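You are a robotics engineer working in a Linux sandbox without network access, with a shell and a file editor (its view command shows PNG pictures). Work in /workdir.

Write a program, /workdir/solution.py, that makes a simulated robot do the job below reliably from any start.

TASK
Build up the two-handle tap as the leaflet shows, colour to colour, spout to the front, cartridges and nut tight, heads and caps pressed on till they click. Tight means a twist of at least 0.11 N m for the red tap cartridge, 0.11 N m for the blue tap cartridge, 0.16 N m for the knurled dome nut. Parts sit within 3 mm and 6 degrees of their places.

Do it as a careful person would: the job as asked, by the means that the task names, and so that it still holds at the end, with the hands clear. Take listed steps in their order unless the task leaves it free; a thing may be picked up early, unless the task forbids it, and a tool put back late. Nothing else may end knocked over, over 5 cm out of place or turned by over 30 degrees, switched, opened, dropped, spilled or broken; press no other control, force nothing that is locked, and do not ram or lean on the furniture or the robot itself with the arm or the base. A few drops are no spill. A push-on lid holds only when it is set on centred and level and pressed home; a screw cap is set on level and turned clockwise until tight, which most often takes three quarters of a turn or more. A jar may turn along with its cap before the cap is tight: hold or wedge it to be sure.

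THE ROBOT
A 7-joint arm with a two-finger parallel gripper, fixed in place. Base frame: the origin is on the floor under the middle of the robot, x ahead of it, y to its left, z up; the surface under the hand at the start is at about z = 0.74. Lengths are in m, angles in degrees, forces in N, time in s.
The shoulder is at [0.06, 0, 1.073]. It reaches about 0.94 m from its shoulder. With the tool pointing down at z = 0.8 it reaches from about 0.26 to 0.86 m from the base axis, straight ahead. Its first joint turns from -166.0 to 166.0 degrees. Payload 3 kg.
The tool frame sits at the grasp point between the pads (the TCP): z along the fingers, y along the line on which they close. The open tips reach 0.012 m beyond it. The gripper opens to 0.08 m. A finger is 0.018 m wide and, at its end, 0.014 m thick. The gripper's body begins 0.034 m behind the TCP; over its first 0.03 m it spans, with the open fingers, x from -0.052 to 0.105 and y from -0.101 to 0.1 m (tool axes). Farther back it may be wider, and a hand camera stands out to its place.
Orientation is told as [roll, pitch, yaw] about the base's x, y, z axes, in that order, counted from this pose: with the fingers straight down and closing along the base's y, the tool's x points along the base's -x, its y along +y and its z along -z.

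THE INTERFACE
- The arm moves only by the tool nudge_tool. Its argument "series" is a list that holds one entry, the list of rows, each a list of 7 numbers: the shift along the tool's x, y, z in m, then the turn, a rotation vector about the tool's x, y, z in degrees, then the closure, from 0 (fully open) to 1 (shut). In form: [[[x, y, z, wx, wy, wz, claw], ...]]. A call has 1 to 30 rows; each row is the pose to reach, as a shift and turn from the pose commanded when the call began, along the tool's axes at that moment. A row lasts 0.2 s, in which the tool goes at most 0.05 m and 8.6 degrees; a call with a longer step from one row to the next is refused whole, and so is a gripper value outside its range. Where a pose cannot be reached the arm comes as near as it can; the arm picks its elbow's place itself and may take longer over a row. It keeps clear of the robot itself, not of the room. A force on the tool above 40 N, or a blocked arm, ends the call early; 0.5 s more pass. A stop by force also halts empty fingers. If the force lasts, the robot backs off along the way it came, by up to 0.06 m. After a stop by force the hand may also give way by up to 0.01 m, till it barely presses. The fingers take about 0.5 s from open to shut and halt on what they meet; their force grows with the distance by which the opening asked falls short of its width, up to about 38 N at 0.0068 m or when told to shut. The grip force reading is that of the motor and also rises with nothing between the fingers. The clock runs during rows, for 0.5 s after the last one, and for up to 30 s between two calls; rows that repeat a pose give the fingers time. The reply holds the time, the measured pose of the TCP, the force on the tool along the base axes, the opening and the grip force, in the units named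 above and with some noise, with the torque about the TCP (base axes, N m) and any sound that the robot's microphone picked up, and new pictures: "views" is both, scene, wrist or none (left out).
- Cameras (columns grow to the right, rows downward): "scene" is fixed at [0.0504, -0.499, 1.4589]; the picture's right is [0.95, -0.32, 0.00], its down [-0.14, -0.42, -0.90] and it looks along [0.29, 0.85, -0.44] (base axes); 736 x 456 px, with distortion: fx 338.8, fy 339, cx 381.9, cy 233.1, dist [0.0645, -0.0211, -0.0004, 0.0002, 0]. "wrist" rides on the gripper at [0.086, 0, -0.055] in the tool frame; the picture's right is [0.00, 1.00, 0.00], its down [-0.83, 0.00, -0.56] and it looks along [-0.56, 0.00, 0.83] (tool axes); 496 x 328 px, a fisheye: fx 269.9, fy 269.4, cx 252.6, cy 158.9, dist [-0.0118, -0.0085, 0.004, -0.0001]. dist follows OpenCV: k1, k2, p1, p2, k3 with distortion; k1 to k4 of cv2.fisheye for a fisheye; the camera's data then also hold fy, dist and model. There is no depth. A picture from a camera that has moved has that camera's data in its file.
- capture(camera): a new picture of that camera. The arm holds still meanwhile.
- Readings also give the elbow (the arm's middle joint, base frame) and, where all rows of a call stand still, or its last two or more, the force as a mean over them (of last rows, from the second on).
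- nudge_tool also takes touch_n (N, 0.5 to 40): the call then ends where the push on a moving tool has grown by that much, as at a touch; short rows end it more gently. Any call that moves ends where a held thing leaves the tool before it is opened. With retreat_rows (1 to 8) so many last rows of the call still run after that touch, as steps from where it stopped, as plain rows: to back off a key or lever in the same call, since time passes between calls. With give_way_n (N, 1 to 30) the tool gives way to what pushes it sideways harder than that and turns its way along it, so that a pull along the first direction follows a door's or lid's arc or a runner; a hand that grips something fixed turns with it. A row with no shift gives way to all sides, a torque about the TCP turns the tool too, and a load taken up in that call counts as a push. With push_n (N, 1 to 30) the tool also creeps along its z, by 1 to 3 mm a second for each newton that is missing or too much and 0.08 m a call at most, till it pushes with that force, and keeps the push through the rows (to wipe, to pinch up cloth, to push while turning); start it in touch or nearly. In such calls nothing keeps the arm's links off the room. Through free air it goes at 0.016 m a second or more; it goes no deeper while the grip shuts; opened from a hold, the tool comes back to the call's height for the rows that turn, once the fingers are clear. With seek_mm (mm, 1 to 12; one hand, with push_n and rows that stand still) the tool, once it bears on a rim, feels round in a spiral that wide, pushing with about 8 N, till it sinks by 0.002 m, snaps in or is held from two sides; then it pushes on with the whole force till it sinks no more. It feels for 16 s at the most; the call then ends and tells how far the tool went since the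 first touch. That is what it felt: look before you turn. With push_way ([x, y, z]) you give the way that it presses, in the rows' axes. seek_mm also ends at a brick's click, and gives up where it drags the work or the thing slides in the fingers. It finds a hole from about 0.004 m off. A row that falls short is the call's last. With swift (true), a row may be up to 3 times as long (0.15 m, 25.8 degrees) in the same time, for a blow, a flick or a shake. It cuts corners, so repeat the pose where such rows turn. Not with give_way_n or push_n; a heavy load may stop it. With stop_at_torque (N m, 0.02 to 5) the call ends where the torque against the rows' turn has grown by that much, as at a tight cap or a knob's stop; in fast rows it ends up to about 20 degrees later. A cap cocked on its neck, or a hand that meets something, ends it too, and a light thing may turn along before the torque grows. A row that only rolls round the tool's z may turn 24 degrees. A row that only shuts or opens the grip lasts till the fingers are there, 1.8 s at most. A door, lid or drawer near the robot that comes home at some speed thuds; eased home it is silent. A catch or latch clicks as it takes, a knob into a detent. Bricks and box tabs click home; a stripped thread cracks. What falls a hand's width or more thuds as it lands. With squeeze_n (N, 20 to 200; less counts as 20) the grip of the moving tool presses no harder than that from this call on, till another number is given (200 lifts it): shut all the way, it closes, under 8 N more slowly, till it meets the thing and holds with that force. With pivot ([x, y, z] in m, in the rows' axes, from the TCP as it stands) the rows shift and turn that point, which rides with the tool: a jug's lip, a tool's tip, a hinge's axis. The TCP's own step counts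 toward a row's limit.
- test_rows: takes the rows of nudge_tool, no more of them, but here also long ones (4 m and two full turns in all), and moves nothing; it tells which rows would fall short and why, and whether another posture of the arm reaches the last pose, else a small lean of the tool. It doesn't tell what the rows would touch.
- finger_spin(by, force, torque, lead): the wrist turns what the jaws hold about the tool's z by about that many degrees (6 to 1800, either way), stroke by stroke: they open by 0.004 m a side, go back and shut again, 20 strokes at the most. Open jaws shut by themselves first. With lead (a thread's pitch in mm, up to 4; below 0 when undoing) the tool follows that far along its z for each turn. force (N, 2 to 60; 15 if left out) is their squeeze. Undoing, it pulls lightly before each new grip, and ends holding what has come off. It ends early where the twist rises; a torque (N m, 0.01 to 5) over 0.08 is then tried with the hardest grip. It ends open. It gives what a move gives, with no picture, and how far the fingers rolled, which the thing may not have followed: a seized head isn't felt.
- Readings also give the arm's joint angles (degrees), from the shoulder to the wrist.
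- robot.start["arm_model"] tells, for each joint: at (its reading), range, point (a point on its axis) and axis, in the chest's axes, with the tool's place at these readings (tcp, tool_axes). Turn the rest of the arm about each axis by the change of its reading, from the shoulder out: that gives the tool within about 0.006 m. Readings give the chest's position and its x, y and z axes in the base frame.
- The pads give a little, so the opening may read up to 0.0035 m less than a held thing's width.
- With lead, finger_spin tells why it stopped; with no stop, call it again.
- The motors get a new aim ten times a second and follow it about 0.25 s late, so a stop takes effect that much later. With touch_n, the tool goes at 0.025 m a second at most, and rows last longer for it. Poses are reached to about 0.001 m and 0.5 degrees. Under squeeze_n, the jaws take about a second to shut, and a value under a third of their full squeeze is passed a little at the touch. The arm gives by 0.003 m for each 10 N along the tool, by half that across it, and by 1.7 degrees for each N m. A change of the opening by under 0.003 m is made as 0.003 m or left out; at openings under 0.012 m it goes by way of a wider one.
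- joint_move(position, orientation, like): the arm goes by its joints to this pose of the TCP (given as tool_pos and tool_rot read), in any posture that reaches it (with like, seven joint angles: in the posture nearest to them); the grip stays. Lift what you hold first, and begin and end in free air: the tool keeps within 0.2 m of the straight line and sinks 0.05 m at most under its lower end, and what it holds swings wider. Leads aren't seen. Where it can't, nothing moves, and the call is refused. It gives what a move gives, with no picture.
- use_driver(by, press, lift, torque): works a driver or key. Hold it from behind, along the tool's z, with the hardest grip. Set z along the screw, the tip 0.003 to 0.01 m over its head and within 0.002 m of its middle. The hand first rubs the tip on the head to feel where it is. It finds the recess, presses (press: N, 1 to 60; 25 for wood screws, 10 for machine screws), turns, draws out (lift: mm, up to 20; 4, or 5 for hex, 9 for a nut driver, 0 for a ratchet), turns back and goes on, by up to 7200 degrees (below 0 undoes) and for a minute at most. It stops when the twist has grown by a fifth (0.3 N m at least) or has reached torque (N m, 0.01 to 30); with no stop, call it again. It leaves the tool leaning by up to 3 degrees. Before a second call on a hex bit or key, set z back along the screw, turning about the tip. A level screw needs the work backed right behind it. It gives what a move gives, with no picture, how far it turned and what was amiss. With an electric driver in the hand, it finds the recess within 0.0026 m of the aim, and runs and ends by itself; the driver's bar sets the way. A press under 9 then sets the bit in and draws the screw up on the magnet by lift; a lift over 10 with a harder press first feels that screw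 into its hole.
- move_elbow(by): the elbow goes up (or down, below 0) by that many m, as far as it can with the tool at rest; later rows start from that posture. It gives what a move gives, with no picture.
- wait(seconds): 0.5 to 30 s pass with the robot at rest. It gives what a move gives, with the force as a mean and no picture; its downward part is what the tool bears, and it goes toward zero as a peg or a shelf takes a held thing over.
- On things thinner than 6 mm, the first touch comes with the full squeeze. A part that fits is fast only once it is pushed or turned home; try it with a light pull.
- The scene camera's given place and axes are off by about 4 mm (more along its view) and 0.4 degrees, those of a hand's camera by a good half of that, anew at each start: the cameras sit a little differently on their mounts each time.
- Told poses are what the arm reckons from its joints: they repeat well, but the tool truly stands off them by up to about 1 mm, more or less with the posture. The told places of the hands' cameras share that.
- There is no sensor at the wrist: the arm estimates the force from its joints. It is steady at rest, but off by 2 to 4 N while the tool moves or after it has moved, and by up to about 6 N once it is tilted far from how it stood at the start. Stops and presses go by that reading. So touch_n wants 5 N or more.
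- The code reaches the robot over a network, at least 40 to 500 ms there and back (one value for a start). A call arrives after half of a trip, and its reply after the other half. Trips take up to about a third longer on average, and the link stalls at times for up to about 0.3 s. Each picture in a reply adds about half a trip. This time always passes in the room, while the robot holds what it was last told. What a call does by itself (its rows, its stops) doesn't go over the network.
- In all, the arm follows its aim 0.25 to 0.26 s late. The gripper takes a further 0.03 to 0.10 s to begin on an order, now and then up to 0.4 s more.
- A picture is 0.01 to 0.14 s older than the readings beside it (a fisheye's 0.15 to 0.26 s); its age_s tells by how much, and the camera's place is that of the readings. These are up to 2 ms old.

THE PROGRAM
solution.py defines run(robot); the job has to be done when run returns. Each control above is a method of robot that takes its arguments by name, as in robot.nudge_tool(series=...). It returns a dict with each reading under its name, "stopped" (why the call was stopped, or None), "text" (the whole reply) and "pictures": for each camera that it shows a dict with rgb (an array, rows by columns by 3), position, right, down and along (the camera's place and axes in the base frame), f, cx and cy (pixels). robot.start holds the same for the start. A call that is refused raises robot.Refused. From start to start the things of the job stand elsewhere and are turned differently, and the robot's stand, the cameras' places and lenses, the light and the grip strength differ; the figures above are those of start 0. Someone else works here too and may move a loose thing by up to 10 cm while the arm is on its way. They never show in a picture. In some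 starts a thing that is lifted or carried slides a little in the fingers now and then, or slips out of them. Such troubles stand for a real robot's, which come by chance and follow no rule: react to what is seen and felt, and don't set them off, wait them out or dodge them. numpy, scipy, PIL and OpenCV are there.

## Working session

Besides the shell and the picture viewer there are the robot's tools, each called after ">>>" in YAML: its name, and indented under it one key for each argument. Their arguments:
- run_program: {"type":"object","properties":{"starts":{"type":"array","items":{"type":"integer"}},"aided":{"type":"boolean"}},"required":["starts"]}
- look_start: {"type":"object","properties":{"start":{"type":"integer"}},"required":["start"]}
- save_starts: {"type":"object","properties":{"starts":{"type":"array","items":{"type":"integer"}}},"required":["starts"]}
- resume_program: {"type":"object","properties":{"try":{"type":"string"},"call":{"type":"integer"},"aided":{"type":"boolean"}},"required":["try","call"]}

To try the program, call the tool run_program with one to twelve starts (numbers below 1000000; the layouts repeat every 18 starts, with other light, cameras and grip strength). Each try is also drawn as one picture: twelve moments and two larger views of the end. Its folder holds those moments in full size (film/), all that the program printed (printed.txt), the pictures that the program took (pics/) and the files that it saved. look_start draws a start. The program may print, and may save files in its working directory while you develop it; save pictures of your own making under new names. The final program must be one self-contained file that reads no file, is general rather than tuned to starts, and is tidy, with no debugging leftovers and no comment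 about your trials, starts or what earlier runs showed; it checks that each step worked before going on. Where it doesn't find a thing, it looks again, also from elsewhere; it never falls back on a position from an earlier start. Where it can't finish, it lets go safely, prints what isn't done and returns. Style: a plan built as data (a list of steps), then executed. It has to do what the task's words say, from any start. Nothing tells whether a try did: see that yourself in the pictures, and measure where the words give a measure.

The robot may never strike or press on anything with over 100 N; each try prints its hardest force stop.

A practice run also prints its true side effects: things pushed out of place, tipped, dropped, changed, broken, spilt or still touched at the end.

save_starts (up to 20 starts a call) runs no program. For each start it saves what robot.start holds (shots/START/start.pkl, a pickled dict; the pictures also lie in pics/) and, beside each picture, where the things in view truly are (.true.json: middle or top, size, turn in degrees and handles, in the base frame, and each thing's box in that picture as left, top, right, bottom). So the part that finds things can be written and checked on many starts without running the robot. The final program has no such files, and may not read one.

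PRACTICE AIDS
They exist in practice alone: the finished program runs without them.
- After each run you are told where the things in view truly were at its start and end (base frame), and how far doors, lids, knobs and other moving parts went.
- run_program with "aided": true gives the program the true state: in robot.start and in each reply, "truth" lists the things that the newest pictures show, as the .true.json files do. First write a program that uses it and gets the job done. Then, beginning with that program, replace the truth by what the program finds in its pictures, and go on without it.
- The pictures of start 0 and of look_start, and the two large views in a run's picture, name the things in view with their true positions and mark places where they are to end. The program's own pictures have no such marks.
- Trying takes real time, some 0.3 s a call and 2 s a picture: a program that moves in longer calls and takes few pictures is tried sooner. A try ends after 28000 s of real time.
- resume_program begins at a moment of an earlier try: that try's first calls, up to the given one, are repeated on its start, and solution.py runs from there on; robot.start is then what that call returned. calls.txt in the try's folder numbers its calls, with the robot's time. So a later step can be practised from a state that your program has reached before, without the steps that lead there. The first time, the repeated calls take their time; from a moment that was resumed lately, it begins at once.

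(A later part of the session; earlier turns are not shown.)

```bash
cd /workdir; ls; ls dev; wc -l src/*; cat dev/mk.sh; cat dev/chaos.py; cat dev/hook.py; cat dev/rec.py
```

```text
data
dev
old
pics
runs
shots
solution.py
src
start0
_e.py
_res.py
_state.py
a.png
a.txt
b.png
b.txt
ba0.py
base0.py
chaos.py
corr.npy
corr0.npy
corr6.npy
corr8.npy
dv.py
e1.py
e1h.py
e2.py
e3.py
e4.py
e5.py
e6.py
e7.py
e8.py
f1.py
f2.py
f3.py
f4.py
findtap0.py
findtap1.py
g1.py
g2.py
g3.py
g4.py
grid.py
h1.py
h10.py
h2.py
h3.pkl
h3.py
h4.py
h5.py
h6.py
h7.pkl
h7.py
h8.py
h9.py
hook.py
i1.py
i2.py
i3.py
i4.py
i5.py
j1.py
j2.py
lint.py
looks.py
m.png
m0.png
m2.png
m9.png
mk.sh
mkdata.py
mkinsp.py
mont.py
n1.py
n2.py
n3.py
n4.py
o1.txt
o2.txt
p1.py
p2.py
p3.py
p4.py
p5.py
p6.py
p7.py
q1.py
rec.py
res.sh
s1.py
s27.pkl
scene_a.png
scene_b.png
scene_c.png
state.py
state2.py
sub.py
t1.py
t2.py
t3.py
t4.py
t5.py
t6.py
t7.py
t_cf.py
t_low.py
t_sus.py
tap8.pkl
tomo.py
tr.sh
v1.py
v2.py
vis0.py
vol.png
wrist_a.png
wrist_b.png
x0.py
z1.py
z2.py
z3.py
z4.py
z5.py
z6.py
z7.py
z8.py
z9.py
    86 src/10_head.py
   151 src/20_view.py
   197 src/30_fit.py
   138 src/35_parts.py
   158 src/40_arm.py
    71 src/50_tap.py
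   222 src/55_find.py
   195 src/60_scene.py
   260 src/65_grips.py
   395 src/70_builder.py
   310 src/80_plan.py
  2183 total
#!/bin/bash
# usage: mk.sh upto extra files...
cd /workdir; up=$1; shift
: > solution.py
for f in src/*.py; do b=$(basename $f); if [[ ! "${b:0:2}" > "$up" ]]; then cat $f >> solution.py; fi; done
for f in "$@"; do echo >> solution.py; cat $f >> solution.py; done
python -c "import ast;ast.parse(open('solution.py').read())" && wc -l solution.py
_dice=np.random.default_rng(); _dropped={}
_approach=Worker.approach
def _chaos(self,goal,opening=None):
    k=self.load and self.load.kind
    if k and _dropped.get(k,0)<k.count and goal.p[2]>0.80:
        _dropped[k]=_dropped.get(k,0)+1
        if _dice.random()<(0.55 if k in (SHROUD,NUT,*HEAD.values(),*CAP.values()) else 0.12):
            arm,obstacles=self.arm,self.scene.obstacles([self.load]); self.rise()
            corners=self.route(arm.aim,self.above(goal,obstacles),obstacles)
            if corners:
                way=[p for a,b in zip([arm.aim]+corners,corners) for p in between(a,b,0.02,8)]
                arm.follow(way[:_dice.integers(1,len(way)+1)])
                for _ in range(6):
                    t=arm.aim.turned(turn(arm.aim.R[:,1],_dice.uniform(-40,40)))
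                    if self.room(t.raised(0.01),obstacles)>0.005 and arm.can(t.raised(0.01)): arm.move(t.raised(0.01)); break
                print('DROP',k.name,'call',arm.robot._n,(self.scene.tap.local(arm.tool.p)*1e3).round())
                arm.grip(arm.width+6*MM); arm.follow([arm.aim]*3)
                raise Trouble('dropped')
    return _approach(self,goal,opening)
Worker.approach=_chaos
DUMP=[]; DEBUG=[]
TNAME={'shroud':'valve shroud','dome nut':'knurled dome nut','spout':'swivel spout','leaflet':'tap leaflet'}
for h in ('red','blue'): TNAME.update({f'{h} head':f'{h} tap head',f'{h} cap':f'{h} index cap',f'{h} cartridge':f'{h} tap cartridge'})
np.set_printoptions(precision=2,suppress=True,linewidth=200)
import time as _time,pickle as _pickle
_T0=_time.time()
def _pk(p): return (p.p,p.R)
def _state(w):
    sc=w.scene
    return dict(falls={k.name:p for k,p in sc.falls.items()},tap=_pk(sc.tap),mount=_pk(w.arm.camera.mount),tint=w.arm.camera.table_tint,corners=getattr(sc,'corners',None),sides=sc.sides,walls=sc.walls,clutter=sc.clutter,
        things=[(t.kind.name,t.pose.p,t.pose.R,t.loose) for t in sc.leaflet+sc.things],load=(sc.leaflet+sc.things).index(w.load) if w.load else None,hold=_pk(w.hold) if w.hold else None,opening=w.arm.opening,fitted={PLAN.index(s):(sc.leaflet+sc.things).index(t) for s,t in getattr(w,'fitted',{}).items()})
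def _short(a):
    if isinstance(a,Thing): return a.kind.name
    if isinstance(a,Step): return f'{getattr(a.kind,"name","")}@{a.u}'
    if isinstance(a,Grip): return f'grip(c{a.cost:.1f} w{a.handle.width*1e3:.0f} lean{angle_between(a.tool.axis,-Z):.0f} roll{np.degrees(np.arcsin(a.tool.R[2,1])):.0f})'
    return ''
def _wrap(cls,name):
    f=getattr(cls,name,None)
    if f is None: return
    def g(self,*a,**k):
        r=self.arm.robot
        r.note(f'>> {name}',*map(_short,a),f'[{_time.time()-_T0:.0f}s]')
        if self.scene: DUMP.append((name,r._n,len(r._pics),[_short(x) for x in a],_state(self)))
        out=f(self,*a,**k)
        if self.scene: DUMP.append(('/'+name,r._n,len(r._pics),[_short(x) for x in a],_state(self)))
        return out
    setattr(cls,name,g)
for _n in 'find_tap retreat survey inspect search turn_over take let_go put_down insert lay screw_on click_on screw stage shove clear_front free_hand square_spout press_top unwind'.split(): _wrap(Builder,_n)
_refine=refine
def refine(kind,pose,views,*a,**k):
    p,f=_refine(kind,pose,views,*a,**k)
    if k or a: print(f'  refine {kind.name} n{len(views)} fit {f:.2f} d{(p.at(kind.middle)-pose.at(kind.middle))*1e3} turn {np.degrees(np.linalg.norm(rotation_vector(p.R@pose.R.T))):.1f}',file=_NOTE[0]._f,flush=True)
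    return p,f
_NOTE=[None,None]; _init=Worker.__init__
def _newinit(self,robot):
    _NOTE[:]=robot,self; _init(self,robot)
Worker.__init__=_newinit
def _truth(w,*names):
    tr=w.arm.robot._last.get('truth') or []
    tr=tr["things"] if isinstance(tr,dict) else tr
    for t in tr:
        if any(n in t["name"] for n in names): print("  TRUE",t["name"],w.scene.tap.local(np.array(t["centre"]))*1e3,"foot",round((t["foot_top_z"][0]-0.74)*1e3,1),"yaw",t["yaw"],"tilt",t["tilt"])
def _after(cls,name,show):
    f=getattr(cls,name)
    def g(self,*a,**k):
        out=f(self,*a,**k); show(self,a,out); return out
    setattr(cls,name,g)
_after(Builder,'press_top',lambda w,a,o: _NOTE[0].note('  proud',a[0].kind.name,round(o*1e3,1),'snaps',w.arm.snaps))
def _seen(s,a,o):
    tr=_NOTE[0]._last.get('truth') or []; tr=tr['things'] if isinstance(tr,dict) else tr; k=a[0].kind; m=o[0].at(k.middle)
    t=min((t for t in tr if t['name']==TNAME.get(k.name,k.name)),key=lambda t:np.linalg.norm(t['centre']-m),default=None)
    tilt=round(angle_between(o[0].axis,Z)); bad=t and (abs(t['tilt']-tilt)>12 or np.linalg.norm(t['centre']-m)>0.006) and o[1]>0.3 and k is not SPOUT and not (k is GLIDE_RING and t['tilt']>170)
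    line=f"  inspect {k.name} n{len(a[1])} {o[1]:.2f} tilt {tilt} at {(s.tap.local(m)*1e3).round()}"+(f" true {t['tilt']} off {np.linalg.norm(t['centre']-m)*1e3:.0f}" if t else '')+' WRONG'*bool(bad)
    print(line) if bad else _NOTE[0].note(line)
_after(Scene,'recognise',_seen)


class Recorder:
    SKIP=('time','tool_pos','tool_rot','wrist_force','wrist_torque','gripper_width','gripper_force','joint angles','elbow','chest position','chest axes',"joints allow a turn about the tool's z of",'truth')
    def __init__(self,robot):
        self._r=robot; self.start=robot.start; self.Refused=robot.Refused; self._n=0; self._f=open('trace.txt','w'); self._pics=[]; self._held=None; self._last=robot.start
    def note(self,*a):
        print('#',*a,file=self._f,flush=True)
    def __getattr__(self,name):
        def call(**kw):
            try: r=getattr(self._r,name)(**kw)
            except Exception as e:
                print(name,'REFUSED',e,file=self._f,flush=True); raise
            self._n+=1
            a={k:(f'{len(v[0])}rows claw{v[0][-1][6]:.2f}' if k=='series' else v) for k,v in kw.items()}
            extra=' | '.join(l for l in r.get('text','').split('\n') if l.split(':')[0] not in self.SKIP)[:400]; extra=__import__('re').sub(r'stops so far[^|]*\|? ?','',extra)
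            s=''
            if 'tool_pos' in r:
                self._last=r
                s=f"t{r['time']} p{r['tool_pos']} r{r['tool_rot']} F{r['wrist_force']} Tz{r['wrist_torque'][2]} w{r['gripper_width']} j{[round(j) for j in r['joint angles']]}"
            if r.get('pictures'):
                self._pics.append((self._n,{**{k:v for k,v in self._last.items() if k!='pictures'},**r})); extra=f'pic {len(self._pics)-1}'
            print(self._n,name,*(f'{k}={v}' for k,v in a.items()),s,extra,file=self._f,flush=True)
            self.watch(r)
            return r
        return call
    def watch(self,r):
        w=_NOTE[1]
        if not (w and getattr(w,'load',None) and r.get('truth') and 'tool_pos' in r): self._held=None; return
        roll,pitch,yaw=r['tool_rot']; tool=Pose(r['tool_pos'],hand(yaw,pitch,roll)); name=TNAME.get(w.load.kind.name,w.load.kind.name)
        tr=r['truth']; tr=tr['things'] if isinstance(tr,dict) else tr
        c=[t for t in tr if t['name']==name]
        if not c: return
        want=(tool@w.hold).at(w.load.kind.middle); t=min(c,key=lambda t:np.linalg.norm(t['centre']-want))
        d=tool.R.T@(t['centre']-want)*1e3; tilt=t['tilt']-angle_between((tool@w.hold).axis,Z)
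        if self._held is None: self.note('HELD',name,d,round(tilt))
        elif np.linalg.norm(d-self._held[0])>2 or abs(tilt-self._held[1])>2.5: print('  SLID',name,'call',self._n,d,round(tilt),'w',r['gripper_width'])
        else: return
        self._held=(d,tilt)
_run=run
def run(robot):
    import pickle,builtins
    rec=Recorder(robot); global print
    def print(*a,**k):
        if 'file' not in k: builtins.print('#',*a,file=rec._f,flush=True)
        builtins.print(*a,**k)
    try: _run(rec)
    finally: pickle.dump(dict(start=robot.start,pics=rec._pics,dump=globals().get('DUMP')),open('rec.pkl','wb'))
```

```bash
cd /workdir; cat src/70_builder*
```

```text
# ---------------------------------------------------------------- moving about and handling things

class Trouble(Exception):
    """Something did not go as planned; the message tells what."""


Way = namedtuple("Way", "cost thing grip goal")


class Worker:
    """Moves the hand through the scene, looks at things, takes them and puts them down.

    load is the thing in the hand and hold its pose in the tool frame. No search goes on after the deadline.
    faults are the errors that a mishap or a senseless picture may raise.
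    """

    CLEAR, HEADROOM, SLID = 0.012, 0.062, 0.025
    TAP_VIEWS = [(-60, 0, 0.22), (0, 12, 0.2), (45, 0, 0.2), (30, -20, 0.22), (-30, -20, 0.22)]
    TABLE_VIEWS = [(0.25, -0.05, -70, 5, 0.36), (0.25, -0.05, -15, 5, 0.36), (0.22, -0.12, -45, 28, 0.33),
                   (0, -0.17, 0, 25, 0.33), (-0.22, -0.17, 0, 25, 0.33), (-0.33, -0.1, 60, 15, 0.36),
                   (-0.33, 0.08, 35, 12, 0.39), (-0.3, 0.08, -10, 22, 0.39), (-0.3, -0.06, -55, 10, 0.38),
                   (-0.1, -0.1, 0, 0, 0.38), (0, 0, 0, 0, 0.3)]

    def __init__(self, robot):
        self.arm, self.scene, self.load, self.hold = Arm(robot), None, None, None
        self.surveys, self.deadline = 0, np.inf
        self.faults = Trouble, robot.Refused, ValueError, IndexError, cv2.error

    @property
    def home(self):
        out = unit((self.scene.tap.p - SHOULDER) * [1, 1, 0])
        return Pose(SHOULDER + 0.5 * out, hand(heading(out) + 25))

    def must(self, done, what):
        if not done:
            raise Trouble(what)

    def room(self, tool, obstacles, headroom=HEADROOM):
        """The gap round the hand and its load in flight."""
        gap = obstacles.hand_gap(tool, max(self.arm.opening, self.arm.width), headroom)
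        if self.load and gap > 0:
            gap = min(gap, obstacles.gap(tool @ self.hold, load_hull(self.load.kind), headroom))
        return gap if reachable(tool) else -1.0

    def above(self, tool, obstacles):
        """The lowest pose straight over this one from which the hand can fly."""
        poses = [tool.raised(z) for z in np.arange(0, 0.2, 0.01)]
        return poses[np.argmax([min(self.room(pose, obstacles), self.CLEAR) // MM for pose in poses])]

    def route(self, start, end, obstacles):
        """The corners of a free way, or None."""
        def free(corners, least):
            return all(self.room(pose.raised(0.1 * MM), obstacles) >= least
                       for a, b in zip([start] + corners, corners) for pose in between(a, b, 0.015, 7))

        def arches(*stops):
            for z in np.arange(min(start.p[2], end.p[2]), TABLE + 0.42, 0.03):
                high = [Pose([*pose.p[:2], z], pose.R) for pose in (start, *stops, end)]
                corners = high[int(z < start.p[2] + MM):len(high) - (z < end.p[2] + MM)] + [end]
                if free(corners, clear):
                    yield corners

        clear = min(self.CLEAR, max(self.room(start, obstacles), -8 * MM), max(self.room(end, obstacles), 0)) - MM
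        ways = itertools.chain([[end]] * free([end], Obstacles.FAR - MM), itertools.islice(arches(), 0, 7, 3),
                               itertools.islice(arches(self.home), 0, 7, 3))
        return next((corners for corners in ways if self.arm.can(start, *corners)), None)

    def lowest(self, tool, obstacles):
        """The pose straight over or under this one at which hand and load only just clear the things below."""
        aside = min(self.CLEAR - 2 * MM, MM + 0.4 * np.linalg.norm((tool.p - self.arm.aim.p)[:2]))
        bodies = (tool, hand_hull(round(self.arm.width, 3))), (tool @ self.hold, load_hull(self.load.kind))
        return tool.raised(max(obstacles.rise(pose, hull, aside, self.CLEAR) for pose, hull in bodies))

    def risk(self, tool, obstacles):
        """How bad it would be to lose the load here: the higher up, the worse, above all over things or by an edge."""
        kind, pose = self.load.kind, tool @ self.hold
        middle = pose.at(kind.middle)
        fall = max(0, pose.at(kind.ends)[:, 2].min() - obstacles.floor - self.CLEAR) / 0.07
        bumpy = ramp(obstacles.tops[1].query(middle[:2])[0], 0.03, 0.01)
        inside = min((middle - point) @ normal for point, normal in self.scene.sides)
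        risk = 0.15 + fall * (1 + bumpy + 2 * ramp(inside, 0.15, 0.04)) + 3 * ramp(inside, 0.05, 0.02)
        return risk if self.room(tool, obstacles, 0) >= 0 else 100

    def low_way(self, goal, obstacles):
        """Poses along the way to over the goal on which the load is safest, or None."""
        start, lanes = self.arm.aim, np.arange(-12, 13)
        spine, across = between(start, goal, 0.016, 8), 0.014 * unit(np.cross(Z, goal.p - start.p))
        trails = {0: (0, self.risk(self.lowest(start, obstacles), obstacles), [self.lowest(start, obstacles)])}
        for left, pose in zip(range(len(spine) - 1, -1, -1), spine):
            before, trails = trails, {}
            for lane in lanes[abs(lanes) <= min(2 * left, max(before) + 2)]:
                tool = self.lowest(pose.shifted(lane * across), obstacles)
                risk = self.risk(tool, obstacles)
                options = [(cost + (risk + last) * np.linalg.norm(tool.p - trail[-1].p), risk, trail + [tool])
                           for other, (cost, last, trail) in before.items() if abs(other - lane) <= 2]
                trails[lane] = min(options, key=lambda option: option[0])
        corners = [Pose([*tool.p[:2], 0], tool.R) for tool in trails[0][2]]
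        poses = corners[:1] + [pose for a, b in zip(corners, corners[1:]) for pose in between(a, b, 9 * MM, 4.2)]
        floors = np.array([self.lowest(pose.raised(start.p[2]), obstacles).p[2] for pose in poses])
        floors[[0, -1]] = np.maximum(floors[[0, -1]], [start.p[2], goal.p[2]])
        along = np.cumsum([0] + [np.linalg.norm(b.p - a.p) + 0.05 * np.linalg.norm(rotation_vector(b.R @ a.R.T))
                                 for a, b in zip(poses, poses[1:])])
        way = [pose.raised(np.max(floors - 2.5 * abs(along - at))) for pose, at in zip(poses, along)]
        free = all(self.room(pose, obstacles, 0) >= 0 for pose in way)
        return way if free and self.arm.can(*way[::len(way) // 16 + 1], way[-1], goal) else None

    def lift(self):
        """Feels its way up to where the hand can fly; false if it is held back or loses its load."""
        start = self.above(self.arm.aim, self.scene.obstacles([self.load]))
        if start.p[2] < self.arm.aim.p[2] + MM:
            return True
        self.arm.move(start, touch_n=2.5 * TOUCH)
        return self.arm.stopped is None or self.arm.stopped == SHORT and self.arm.tool.p[2] > start.p[2] - 0.01

    def rise(self):
        self.must(self.lift(), "the hand could not rise or lost its load")

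    def fly(self, goal, opening, obstacles):
        """Rises, sets the jaws and flies over the goal."""
        arm = self.arm
        self.rise()
        if opening is not None:
            arm.grip(opening)
            self.rise()
        end = self.above(goal, obstacles)
        corners = self.route(arm.aim, end, obstacles)
        if not corners:
            self.unwind(0)
            corners = self.route(arm.aim, end, obstacles)
        self.must(corners, "there is no free way")
        self.must(arm.move(*corners), "the hand was stopped in flight or lost its load")

    def approach(self, goal, opening=None):
        """Goes over the goal, low and slowly with a load, and feels its way down to it; false at a touch."""
        arm, obstacles = self.arm, self.scene.obstacles([self.load])
        way = self.load and self.low_way(goal, obstacles)
        if way:
            self.must(arm.move(*way, step=0.02, spin=4.5, halts=0, touch_n=2.5 * TOUCH),
                      f"the {self.load.kind.name} slipped out or met something on its way")
        else:
            self.fly(goal, opening, obstacles)
        return arm.aim.p[2] < goal.p[2] + 1.5 * MM or arm.move(goal, touch_n=TOUCH)

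    def goto(self, goal, opening=None):
        self.must(self.approach(goal, opening), "the hand met something on its way down")

    def unwind(self, limit=25):
        """Brings the elbow back over the hand where it has wandered aside by more than limit."""
        arm, home, out = self.arm, self.home, heading(self.home.p - SHOULDER)
        if abs(arm.joints[2]) >= limit:
            self.rise()
            obstacles = self.scene.obstacles([self.load])
            ends = [home, Pose(home.p, arm.aim.R), Pose((home.p + [*arm.aim.p[:2], home.p[2]]) / 2, arm.aim.R)]
            corners = next(filter(None, (self.route(arm.aim, end, obstacles) for end in ends)), None)
            self.must(corners and arm.move(*corners), "the arm can't unwind")
            arm.read(arm.robot.joint_move(position=home.p.tolist(), orientation=[0, 0, out + 25],
                                          like=[out, 0, 0, 125, 0, 60, -25]))

    def look_at(self, target, yaw, pitch, distance):
        """A view of the target from about the given side, in a list; empty where the hand can't get there."""
        obstacles = self.scene.obstacles()
        for farther, lifted in itertools.product((0, 0.07), range(0, 40, 5)):
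            tool = viewpoint(target, yaw, pitch - lifted, distance + farther)
            if self.room(tool, obstacles) >= self.CLEAR and self.arm.can(tool):
                self.goto(tool)
                return [self.arm.look()]
        return []

    def find_tap(self):
        """Finds the tap and calibrates the hand's camera on it."""
        arm = self.arm
        home, views = arm.aim, [View(picture) for picture in arm.robot.start["pictures"].values()]
        for yaw in (0, 60, -60, 120):
            if yaw:
                arm.move(Pose(home.p, hand(yaw, -15)), touch_n=2 * TOUCH)
                views.append(arm.look())
            for _, guess in guess_tap(views)[:2]:
                tools = [viewpoint(guess.at(0.05 * Z), heading(guess.R[:, 1]), pitch, 0.3) for pitch in (0, -10, -20)]
                tools = [tool for tool in tools if reachable(tool)]
                if not tools or not arm.move(tools[0], touch_n=2 * TOUCH):
                    continue
                close = [arm.look()]
                merit, guess = (guess_tap(close) or [(0, None)])[0]
                if merit > 5:
                    self.scene = Scene(guess)
                    for side, pitch, distance in self.TAP_VIEWS:
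                        close += self.look_at(guess.at(0.05 * Z), heading(guess.R[:, 1]) + side, pitch, distance)
                    self.scene.tap, arm.camera, worst = calibrate(close, guess_tap(close[:3])[0][1])
                    if worst > 0.45:
                        return
        raise Trouble("the tap was not found")

    def survey(self):
        """Maps the table, from somewhat other places each time."""
        tap, views = self.scene.tap, []
        aside = (0, 14, -14, 7, -7)[self.surveys % 5]
        self.surveys += 1
        self.rise()
        self.arm.grip(OPEN)
        self.unwind()
        for u, v, side, pitch, distance in self.TABLE_VIEWS:
            views += self.look_at(tap.at([u, v, 0]), heading(tap.R[:, 1]) + side + aside, pitch, distance)
        self.scene.update(views)
        self.unwind()

    def locate(self, thing):
        """Corrects the pose of a thing by one more view."""
        thing.views.append(self.arm.look())
        pose, fits = refine(thing.kind, thing.pose, thing.views, (8, 6, 4, 3, 2, 1.5, 1.5))
        now, share = agreement(thing.kind.shape, pose, thing.views[-1])
        self.must(fits > 0.2 and (now > 0.18 or share < 0.3), f"the {thing.kind.name} is not where it was")
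        thing.pose = pose

    def look_round(self, target, reach):
        """Close views, from several sides, of all within reach of the target."""
        self.must(self.arm.time < self.deadline, "the search takes too long")
        return [view for side, pitch in ((-60, 10), (-5, 0), (50, 10), (105, 0))
                for view in self.look_at(target, heading(target - SHOULDER) + side, pitch, 0.12 + 0.8 * reach)]

    def inspect(self, thing, reach=0.04, least=0.3):
        """Finds the thing's pose anew; false if it is not there."""
        reach += thing.kind.size
        views = self.look_round(thing.middle, reach)
        pose, fits = self.scene.recognise(thing, views, reach) if views else (None, 0)
        if fits > least:
            thing.pose, thing.views = pose, views
        return fits > least

    def search(self, kind):
        """Looks for a thing that isn't on the map: closely at likely places, and then all over the table."""
        scene = self.scene
        for place in scene.suspects(kind):
            thing = Thing(kind, Pose(place))
            if self.inspect(thing, 0.09, 0.38) and len(thing.views) > 1:
                thing.views = []
                scene.clutter = scene.clutter[cKDTree(thing.skin[:, :2]).query(scene.clutter[:, :2])[0] > 0.012]
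                scene.things.append(thing)
                scene.falls[kind] = thing.middle
                return
            scene.searched.append(place)
        self.survey()

    def choose(self, things, goals, rough=False):
        """The best way to bring one of the things to one of the goals; its cost is infinite if there is none."""
        ways = [zip(transfers(thing, goals, self.scene.obstacles([thing]), rough), itertools.repeat(thing))
                for thing in things]
        for (cost, grip, goal), thing in itertools.islice(heapq.merge(*ways, key=lambda way: way[0][0]), 30):
            there = goal.pose @ thing.pose.inverse() @ grip.tool
            if self.arm.can(grip.tool.raised(0.07), grip.tool, grip.tool.raised(0.07), there.raised(0.07), there):
                return Way(cost, thing, grip, goal)
        return Way(np.inf, things[0], None, None)

    def take(self, thing, grip):
        """Looks at the thing once more from over its grip, and grips it, unless the grip turns out to be barred."""
        arm, planned, held = self.arm, Thing(thing.kind, thing.pose), thing.pose.inverse() @ grip.tool
        self.rise()
        arm.grip(grip.opening)
        obstacles = self.scene.obstacles()
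        ahead = self.above(grip.tool.shifted(0.09 * Z - 0.045 * grip.tool.R[:, 0]), obstacles)
        for tool in (ahead, self.above(off(grip.tool), obstacles)):
            if tool is not ahead or self.room(tool, obstacles) >= self.CLEAR:
                self.goto(tool)
                self.locate(thing)
        tool = over_table(thing.pose @ held, obstacles.floor, grip.opening)
        if access(tool, grip.opening, self.scene.obstacles([thing]), thing.skin) == np.inf:
            if np.abs(thing.skin - planned.skin).max() > 2.5 * MM:
                return False
            tool = over_table(grip.tool.shifted(thing.middle - planned.middle), obstacles.floor, grip.opening)
        thing.views = []
        self.must(arm.move(off(tool).raised(0.01), off(tool), tool.shifted((off(tool).p - tool.p) / 4), touch_n=TOUCH)
                  and arm.move(tool, step=3 * MM, touch_n=TOUCH),
                  f"the fingers met something over the {thing.kind.name}")
        arm.grip(0, squeeze_n=60 if thing.kind is SPOUT else SQUEEZE)
        self.must(abs(arm.width - grip.handle.width + 1.5 * MM) < 4 * MM, f"the fingers missed the {thing.kind.name}")
        self.load, self.hold = thing, arm.tool.inverse() @ thing.pose
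        self.hold.p[1] = held.inverse().p[1]
        return True

    def let_go(self):
        """Opens the fingers a little and draws them off what they held."""
        arm = self.arm
        if self.load:
            self.load.pose, self.load = arm.tool @ self.hold, None
        arm.grip(arm.width + 8 * MM)
        arm.move(off(arm.aim), touch_n=2 * TOUCH)
        self.must(arm.stopped in (None, SHORT), "the fingers could not get clear")

    def put_down(self, pose, deeper=MM):
        """Lowers the load till it touches, at most a little deeper than the pose, and lets it go."""
        thing, tool = self.load, pose @ self.hold.inverse()
        if self.approach(tool.raised(0.012)):
            lowest = over_table(tool.raised(-deeper), self.scene.tap.p[2] - 2 * MM)
            self.arm.move(lowest, step=3 * MM, touch_n=TOUCH - 2)
        self.let_go()
        thing.pose = pose

    def shift(self, thing, goals):
        """Moves a thing to one of the goals on the table; false if there is no grip for that."""
        way = self.choose([thing], goals, rough=True)
        if way.grip and self.take(thing, way.grip):
            self.put_down(way.goal.pose)
        return way.grip is not None

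    def tip(self, pivot, arc):
        """Lifts the load, turns it by arc about the pivot and lowers it till it or the fingers touch."""
        arm = self.arm
        lifted = arm.aim.raised(0.02)
        self.must(arm.move(lifted) and arm.follow([tipped(lifted, pivot, arc * t) for t in np.linspace(0, 1, 14)]),
                  "the hand could not swing")
        arm.move(over_table(arm.aim.raised(-0.06), self.scene.tap.p[2]), step=3 * MM, touch_n=TOUCH - 1)

    def can_swing(self, swing):
        return self.arm.can(swing.grip.tool.raised(0.07), swing.grip.tool, swing.sweep[0])

    def turning_places(self, thing, obstacles):
        """Goals on the table at which a toppled thing has room to be turned; the more ways, the better."""
        places, rated = {}, []
        for goal in spots(self.scene, thing, thing.pose.R, obstacles, None, 0):
            if np.linalg.norm(goal.pose.p - thing.pose.p) > 0.015:
                key = *goal.pose.at(thing.kind.middle).round(3), *goal.pose.axis.round(2)
                places.setdefault(key, []).append(goal)
        for goals in places.values():
            ways = list(itertools.islice(swings(Thing(thing.kind, goals[0].pose), obstacles), 9))
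            if ways:
                rated.append((goals[0].cost / 2 + ways[0].grip.cost + 9 - len(ways) / 2, ways[0], goals))
        able = (place for place in sorted(rated, key=lambda place: place[0])[:40] if self.can_swing(place[1]))
        return [Goal(cost, goal.pose) for cost, _, goals in itertools.islice(able, 15) for goal in goals]

    def turn_over(self, thing):
        """Turns a toppled thing by a quarter. One that is still on its side then is pressed on the table
        while the hand swings back, and is turned by another quarter."""
        arm, scene, obstacles = self.arm, self.scene, self.scene.obstacles([thing])
        swing = next(filter(self.can_swing, itertools.islice(swings(thing, obstacles), 12)), None)
        if not swing:
            goals = self.turning_places(thing, obstacles)
            if not self.shift(thing, goals):
                self.shove(thing, goals)
        elif self.take(thing, swing.grip):
            self.tip(swing.pivot, swing.arc)
            if swing.pivots:
                arm.push(10)
                arm.push(10, [tipped(arm.aim, swing.pivot, -swing.arc * t) for t in np.linspace(0, 0.9, 20)])
                self.tip(swing.pivot, 0.9 * swing.arc)
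            self.let_go()
            thing.pose = Pose([*thing.middle[:2], scene.tap.p[2]])

    def shove(self, thing, goals):
        """Slides a thing to where it can be gripped and brought to one of the goals."""
        arm, obstacles = self.arm, self.scene.obstacles([thing])
        for _, tool, shift in sorted(shoves(thing, obstacles), key=lambda shove: shove[0])[:30]:
            if (next(transfers(Thing(thing.kind, thing.pose.shifted(shift)), goals, obstacles, True), None)
                    and arm.can(tool.raised(0.05), tool, tool.shifted(shift))):
                self.scene.falls[thing.kind] = thing.middle
                self.scene.mishaps.append(tool)
                self.goto(tool.raised(0.016 * thing.level), 0.0)
                if thing.level:
                    arm.move(tool.raised(-3 * MM), step=2 * MM, touch_n=TOUCH - 2)
                    arm.push(TOUCH - 1, between(arm.aim, arm.aim.shifted(shift), 3 * MM, 8))
                else:
                    arm.move(tool.shifted(shift + 3 * MM * unit(shift)), step=4 * MM, touch_n=TOUCH)
                    arm.move(arm.aim.shifted(-3 * MM * unit(shift)), touch_n=TOUCH)
                thing.pose, thing.views = thing.pose.shifted((arm.tool.p - tool.p) * [1, 1, 0]), []
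                return
        raise Trouble(f"the {thing.kind.name} can't be gripped where it lies")

    def free_hand(self):
        """Sets down what the hand still holds, which may have slid down in the fingers, and rises."""
        arm, scene, thing = self.arm, self.scene, self.load
        if thing:
            scene.falls[thing.kind] = arm.tool.p
            self.hold = arm.tool.inverse() @ (arm.tool @ self.hold).raised(-self.SLID)
            arm.grip(0)
        if thing and arm.width > 3 * MM and self.lift():
            obstacles, now = scene.obstacles([thing]), arm.tool @ self.hold
            tools = [(goal.cost, goal.pose @ self.hold.inverse())
                     for goal in spots(scene, thing, thing.pose.R, obstacles)]
            tools.sort(key=lambda option: option[0] + strain(option[1].p, option[1].R))
            free = (tool for _, tool in tools
                    if access(tool.raised(-self.SLID), arm.width + 8 * MM, obstacles, np.zeros((0, 3))) < np.inf)
            below = arm.tool.raised(scene.tap.p[2] - now.at(thing.kind.shape.skin)[:, 2].min())
            self.put_down(next(free, below) @ self.hold, 0.1)
            scene.falls[thing.kind] = thing.middle
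        else:
            self.load = None
            self.let_go()
        self.rise()

    def retreat(self):
        """Leaves the hand empty and clear of everything."""
        for _ in range(3):
            with contextlib.suppress(*self.faults):
                self.free_hand()
                return self.goto(self.home)
```

```bash
cd /workdir; cat src/80_plan*
```

```text
# ---------------------------------------------------------------- building the tap

class Step(namedtuple("Step", "action kind u entry let_go seat twist turns", defaults=[0] * 6)):
    """u is the place along the tap. Heights are those of the part's foot over the table, in mm:
    where it first meets its guide, where the fingers leave it, and where it ends."""

    def pose(self, tap, height, swivel=0):
        return tap @ Pose([self.u * MM, 0, height * MM], turn(Z, swivel - 90))

    def goals(self, tap):
        swivels = range(0, 360, 10) if self.kind.round else [0]
        return [Goal(0, self.pose(tap, self.let_go, swivel)) for swivel in swivels]

    def bears(self, tap, thing):
        """Whether the thing lies as the fingers would leave it."""
        off = self.pose(tap, self.let_go).inverse() @ thing.pose
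        return (np.linalg.norm(off.p[:2]) < 2.5 * MM and off.p[2] < 2 * MM and angle_between(off.axis, Z) < 5
                and (self.kind.round or abs(heading(off.R[:, 0])) < 10))


def stands(thing):
    return thing.kind.round and thing.pose.axis[2] > 0.997


def askew(thing):
    """Whether a squat thing, which is fitted from upright only, does not stand."""
    return thing.kind.round and thing.kind not in CARTRIDGE.values() and not stands(thing)


class Builder(Worker):
    """The actions that the steps of the plan name."""

    EASY, TRIES, PATIENCE = 5.5, 7, 1300

    def __init__(self, robot):
        super().__init__(robot)
        self.fitted = {}

    def resting_places(self, thing, step, obstacles):
        """Goals on the table for a thing; each also costs what it takes to fit the thing from there."""
        kind, seats, goals = thing.kind, step.goals(self.scene.tap), []
        attitudes = [turn(Y, 11.5) if kind is SPOUT else np.eye(3)] + [thing.pose.R] * int(thing.pose.axis[2] < 0.7)
        for attitude in attitudes:
            known = {}
            for goal in spots(self.scene, thing, attitude, obstacles, 3 if attitude[2, 2] > 0.7 else 5,
                              side=np.sign(step.u) * (step.action == "click_on" and stands(thing))):
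                moved = Thing(kind, goal.pose)
                key = tuple(goal.pose.p.round(3)) if stands(moved) else len(known)
                if key not in known:
                    known[key] = min(ease(moved, seats, obstacles), 30)
                goals.append((Goal(goal.cost + known[key], goal.pose), known[key]))
        return goals

    def stage(self, thing, step, cost, also=()):
        """Moves a thing to a place from which it is clearly easier to fit than at this cost, if there is one."""
        places = self.resting_places(thing, step, self.scene.obstacles([thing], also))
        goals = [goal for goal, then in places if then < cost - 1]
        moved = self.shift(thing, goals)
        if not moved and cost == np.inf:
            self.shove(thing, goals)
        return moved or cost == np.inf

    def fetch(self, step):
        """Takes the step's part in a grip that can fit it; returns the pose to bring it to."""
        scene, kind, seat = self.scene, step.kind, step.pose(self.scene.tap, step.seat)
        if kind in scene.missing():
            self.search(kind)
        for _ in range(12):
            in_the_way = [thing for thing in scene.loose(kind) if np.linalg.norm((thing.middle - seat.p)[:2]) < 0.04]
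            things = sorted(in_the_way or scene.loose(kind), key=lambda thing: (not stands(thing), not thing.views))
            self.must(things, f"no {kind.name} is in sight")
            thing = things[0]
            sure = stands(thing) and kind not in scene.falls
            if not (sure or thing.views or self.inspect(thing)):
                scene.things.remove(thing)
                self.search(kind)
            elif askew(thing) and thing.pose.axis[2] < 0.75:
                scene.falls[kind] = thing.middle
                self.turn_over(thing)
            else:
                way = self.choose(list(filter(stands, things)) if sure else [thing], step.goals(scene.tap))
                cost = way.cost + 20 * askew(thing)
                if (cost < self.EASY or not self.stage(way.thing, step, cost)) and self.take(way.thing, way.grip):
                    return way.goal.pose
        raise Trouble(f"the {kind.name} can't be brought to a good place")

    def insert(self, step, force=10, **options):
        """Brings the step's part over its place and lowers it, feeling for the way where it meets a rim."""
        arm, tool = self.arm, self.fetch(step) @ self.hold.inverse()
        lead, narrowest, guided = (step.entry - step.let_go) * MM, arm.width - 4.5 * MM, False
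        self.goto(tool.raised(lead + 0.016))
        if arm.move(tool.raised(lead + 4 * MM), touch_n=TOUCH):
            arm.settle(tool.raised(lead + 4 * MM))
        for spiral in (4, 7, 10, 0):
            if arm.width > narrowest:
                arm.move(Pose([*arm.aim.p[:2], tool.p[2] - 2 * MM], tool.R), step=3 * MM, touch_n=TOUCH - 2)
            self.must(arm.width > narrowest, f"the {step.kind.name} slipped out")
            if arm.tool.p[2] < tool.p[2] + min(lead - 3 * MM, 6 * MM if guided else 2.5 * MM):
                return
            self.must(spiral, f"the {step.kind.name} does not go onto its place")
            arm.push(force, seek_mm=spiral, **options)
            self.must(np.linalg.norm((arm.tool.p - tool.p)[:2]) < 6.5 * MM, f"the {step.kind.name} slid off its place")
            guided = "two sides" in arm.text or "snap" in arm.text
            if guided and lead < 6 * MM:
                return

    def perched(self, step):
        """The step's part if it shows on or over its place, or None."""
        kind, tap = step.kind, self.scene.tap
        views = self.look_round(step.pose(tap, step.let_go).at(kind.ends[1] * Z), 0.04)
        guesses = [step.pose(tap, height).turned(turn(X, 1)) for height in np.arange(step.seat, step.entry + 16, 4)]
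        pose, fits = max((refine(kind, guess, views, (5, 4, 3, 2, 1.5, 1.5)) for guess in guesses), key=lambda r: r[1])
        if fits > 0.36:
            self.scene.things.append(Thing(kind, pose))
            self.scene.things[-1].views = views
            return self.scene.things[-1]
        return None

    def mount(self, step, **push):
        """The step's part, which is put on its place unless it is there already or has fallen right onto it."""
        scene, kind, thing = self.scene, step.kind, self.fitted.get(step)
        if thing:
            return thing
        fell = scene.falls.get(kind, SHOULDER)
        if kind in scene.missing() and np.linalg.norm((fell - step.pose(scene.tap, 0).p)[:2]) < 0.05:
            thing = self.perched(step)
        if not (thing and step.bears(scene.tap, thing)):
            self.insert(step, **push)
            thing = self.load
            self.arm.move(self.arm.aim.raised(0.3 * MM))
            self.let_go()
        thing.pose, thing.loose = step.pose(scene.tap, step.let_go if step.turns else step.seat), False
        self.fitted[step] = thing
        return thing

    def expect(self, step, there):
        """Gives the step's part up for lost unless it was found on its place."""
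        if not there:
            self.fitted.pop(step).loose = True
            self.scene.falls[step.kind] = self.arm.tool.p
            raise Trouble(f"the {step.kind.name} is not on the tap")

    def stance(self, step, heights, opening, arcs=(0,)):
        """A pose of the hand on the axis of the step's seated part, and the arc that it can then turn clockwise."""
        seat, obstacles = step.pose(self.scene.tap, step.seat), self.scene.obstacles([self.fitted[step]])
        out, options = heading(seat.p - SHOULDER), []
        for height, arc, pitch, middle in itertools.product(heights, arcs, range(0, -25, -4), range(-30, 91, 15)):
            tools = [Pose(seat.at(height * Z), hand(out + middle + arc / 2 - yaw, pitch))
                     for yaw in range(0, arc + 1, 10)]
            cost = max(strain(tool.p, tool.R) for tool in tools) - arc / 100 + 2 * (pitch < 0) + 100 * height
            options.append((cost, arc, tools))
        for cost, arc, tools in sorted(options, key=lambda option: option[0]):
            if (cost < np.inf and all(obstacles.hand_gap(tool, opening) > 0 for tool in tools)
                    and self.arm.can(*tools[::3])):
                return tools[0], arc
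        raise Trouble(f"the {step.kind.name} can't be reached on the tap")

    def press_top(self, step, force=TOUCH):
        """Presses on the step's part with the shut fingertips; returns how far it stands over its seat."""
        arm, (tool, _) = self.arm, self.stance(step, [step.kind.ends[1, 2] + 0.012], 0.0)
        tool = tool.shifted(-0.012 * (tool.axis + Z) + MM * Z)
        self.goto(tool.raised(0.018), 0.0)
        arm.move(tool.raised(-0.005 - 0.6 * MM * force), step=1.5 * MM, touch_n=force)
        proud = arm.tool.p[2] - tool.p[2]
        self.must(arm.move(tool.raised(0.02), step=0.01), "the hand could not rise")
        self.expect(step, proud > -3 * MM)
        return proud

    def lay(self, step):
        """Lays the part on its place and sees that it hides the brass that it goes round."""
        thing = self.mount(step)
        self.rise()
        view, collar = self.arm.look(), step.kind.shape.pieces[0]
        points = thing.pose.at(ring(collar.profile[0, 0], collar.height / 2, 36))
        facing = points[np.argsort(np.linalg.norm(points - view.pose.p, axis=1))[:9]]
        self.expect(step, view.read("brass", facing).mean() < 0.6)

    def click_on(self, step):
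        """Pushes the part on while it is held, and presses it home from above."""
        snaps = self.arm.snaps
        self.mount(step, force=26, squeeze_n=60)
        for force in (27, 33):
            proud = self.press_top(step, force)
            if self.arm.snaps > snaps:
                break
        self.must(proud < 2.5 * MM, f"the {step.kind.name} does not click home")

    def stroke(self, step, start, arc, pace):
        """Grips the part at the tool pose start, turns it by arc, in calls of pace degrees, and goes back open.

        Returns whether it was tight: then it bears the twist, and its corners wedge the fingers apart.
        """
        arm, thing, handle = self.arm, self.fitted[step], HANDLES[step.kind][0]
        rows = int(np.ceil(pace / (20 if start.axis[2] < -0.9999 else 7.5)))
        sink = min(thing.pose.p[2] - step.pose(self.scene.tap, step.seat).p[2],
                   (step.let_go - step.seat) * MM / step.turns * arc / 360)
        poses = [(thing.pose @ start).turned(turn(Z, -arc * t)).raised(-sink * t)
                 for t in np.linspace(0, 1, 1 + rows * arc // pace)]
        arm.opening, narrowest, tight = 0, OPEN, False
        for done in range(rows + 1, len(poses) + 1, rows):
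            arm.follow(poses[done - rows - 1:done], squeeze_n=SQUEEZE + 4)
            self.expect(step, abs(arm.width - handle.width) < 4 * MM)
            narrowest = min(narrowest, arm.width)
            tight = arm.width > narrowest + 0.4 * MM and arm.torque[2] > step.twist + 0.06
            if tight:
                break
        thing.pose, arm.opening = thing.pose.raised(-sink), handle.width + 8 * MM
        self.must(arm.follow(poses[:done][::-1]), "the hand could not turn back")
        arm.trust(0.4)
        return tight

    def screw_on(self, step):
        """Turns the part down stroke by stroke till it is tight; the fingers slip long before a thread gives."""
        thing, handle = self.mount(step), HANDLES[step.kind][0]
        seat = step.pose(self.scene.tap, step.seat)
        tool, arc = self.stance(step, handle.points[0, 2] + np.array([13, 16]) * MM, handle.width + 8 * MM, (120, 60))
        start = seat.inverse() @ tool
        self.goto(thing.pose @ start, handle.width + 8 * MM)
        self.arm.settle(thing.pose @ start)
        while thing.pose.p[2] > seat.p[2] + 0.1 * MM:
            self.stroke(step, start, arc, arc)
        for _ in range(4):
            for _ in range(240 // arc):
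                self.stroke(step, start, arc, arc)
            if self.stroke(step, start, 60, 5):
                self.must(self.press_top(step) < 2 * MM, f"the {step.kind.name} is stuck over its seat")
                return
        raise Trouble(f"the {step.kind.name} does not get tight")

    def square_spout(self, step):
        """Swivels the spout to the front by pinching its tube at the place where it belongs."""
        arm, tap = self.arm, self.scene.tap
        point = step.pose(tap, step.seat).at(np.array([142, 0, 71]) * MM)
        tool = min((Pose(point, hand(heading(tap.R[:, 1]) + yaw)) for yaw in (0, 180)), key=lambda t: strain(t.p, t.R))
        self.goto(tool, OPEN)
        arm.settle(tool)
        arm.grip(0, squeeze_n=20)
        self.must(abs(arm.width - 0.016) < 4 * MM, "the spout is not between the fingers")
        self.let_go()

    def clear_front(self, step):
        """Moves the loose parts that the mounted spout would hang over or cut off from their places."""
        scene = self.scene
        spout = Thing(SPOUT, step.pose(scene.tap, step.seat))
        for later in (s for s in PLAN[PLAN.index(step):] if s.kind is not SPOUT):
            for thing in scene.loose(later.kind):
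                seats, others = later.goals(scene.tap), [thing, *scene.loose(SPOUT)]
                cost = min(ease(thing, seats, scene.obstacles(others, [spout])), 30)
                if later.u and stands(thing) and np.sign(later.u) * scene.tap.local(thing.middle)[0] < 0.03:
                    self.stage(thing, later, max(cost, self.EASY + 1), [spout])
                elif cost > ease(thing, seats, scene.obstacles(others)) + 1.2:
                    self.stage(thing, later, cost, [spout])

    def carry_out(self, step):
        """Does a step; after a mishap it frees the hand, looks at everything again and starts the step anew."""
        self.deadline, self.scene.searched = self.arm.time + self.PATIENCE, []
        for attempt in range(self.TRIES):
            try:
                if attempt:
                    self.free_hand()
                    self.survey()
                self.unwind()
                return getattr(self, step.action)(step)
            except self.faults as trouble:
                print(f"Setback: {trouble}.")
                self.scene.mishaps.append(self.arm.tool)
            if self.arm.time > self.deadline:
                break
        raise Trouble("a step keeps going wrong")


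RED, BLUE = -90, 90
PLAN = [
    Step("lay", BASE_RING, RED, 59, 44, 44),
    Step("lay", BASE_RING, BLUE, 59, 44, 44),
    Step("screw_on", CARTRIDGE["blue"], BLUE, 59, 51, 46, 0.11, 3),
    Step("screw_on", CARTRIDGE["red"], RED, 59, 51, 46, 0.11, 3),
    Step("lay", SHROUD, RED, 60, 52, 52),
    Step("lay", SHROUD, BLUE, 60, 52, 52),
    Step("lay", GLIDE_RING, 0, 94, 66, 44),
    Step("clear_front", SPOUT, 0, seat=49),
    Step("lay", SPOUT, 0, 94, 49, 49),
    Step("square_spout", SPOUT, 0, seat=49),
    Step("lay", GLIDE_RING, 0, 94, 89, 89),
    Step("screw_on", NUT, 0, 107, 105, 94.5, 0.16, 6),
    Step("square_spout", SPOUT, 0, seat=49),
    Step("click_on", HEAD["red"], RED, 100, 88, 86),
    Step("click_on", HEAD["blue"], BLUE, 100, 88, 86),
    Step("click_on", CAP["red"], RED, 114, 111, 107.6),
    Step("click_on", CAP["blue"], BLUE, 114, 111, 107.6),
]


def run(robot):
    builder, steps = Builder(robot), list(PLAN)
    try:
        builder.find_tap()
        builder.survey()
        while steps:
            builder.carry_out(steps[0])
            steps.pop(0)
        print("The tap is built up.")
    except builder.faults as trouble:
        print(f"Giving up, as {trouble}. Not done:")
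        for step in steps:
            print(f"  {step.action.replace('_', ' ')}: {step.kind.name}")
    if builder.scene:
        builder.retreat()
```

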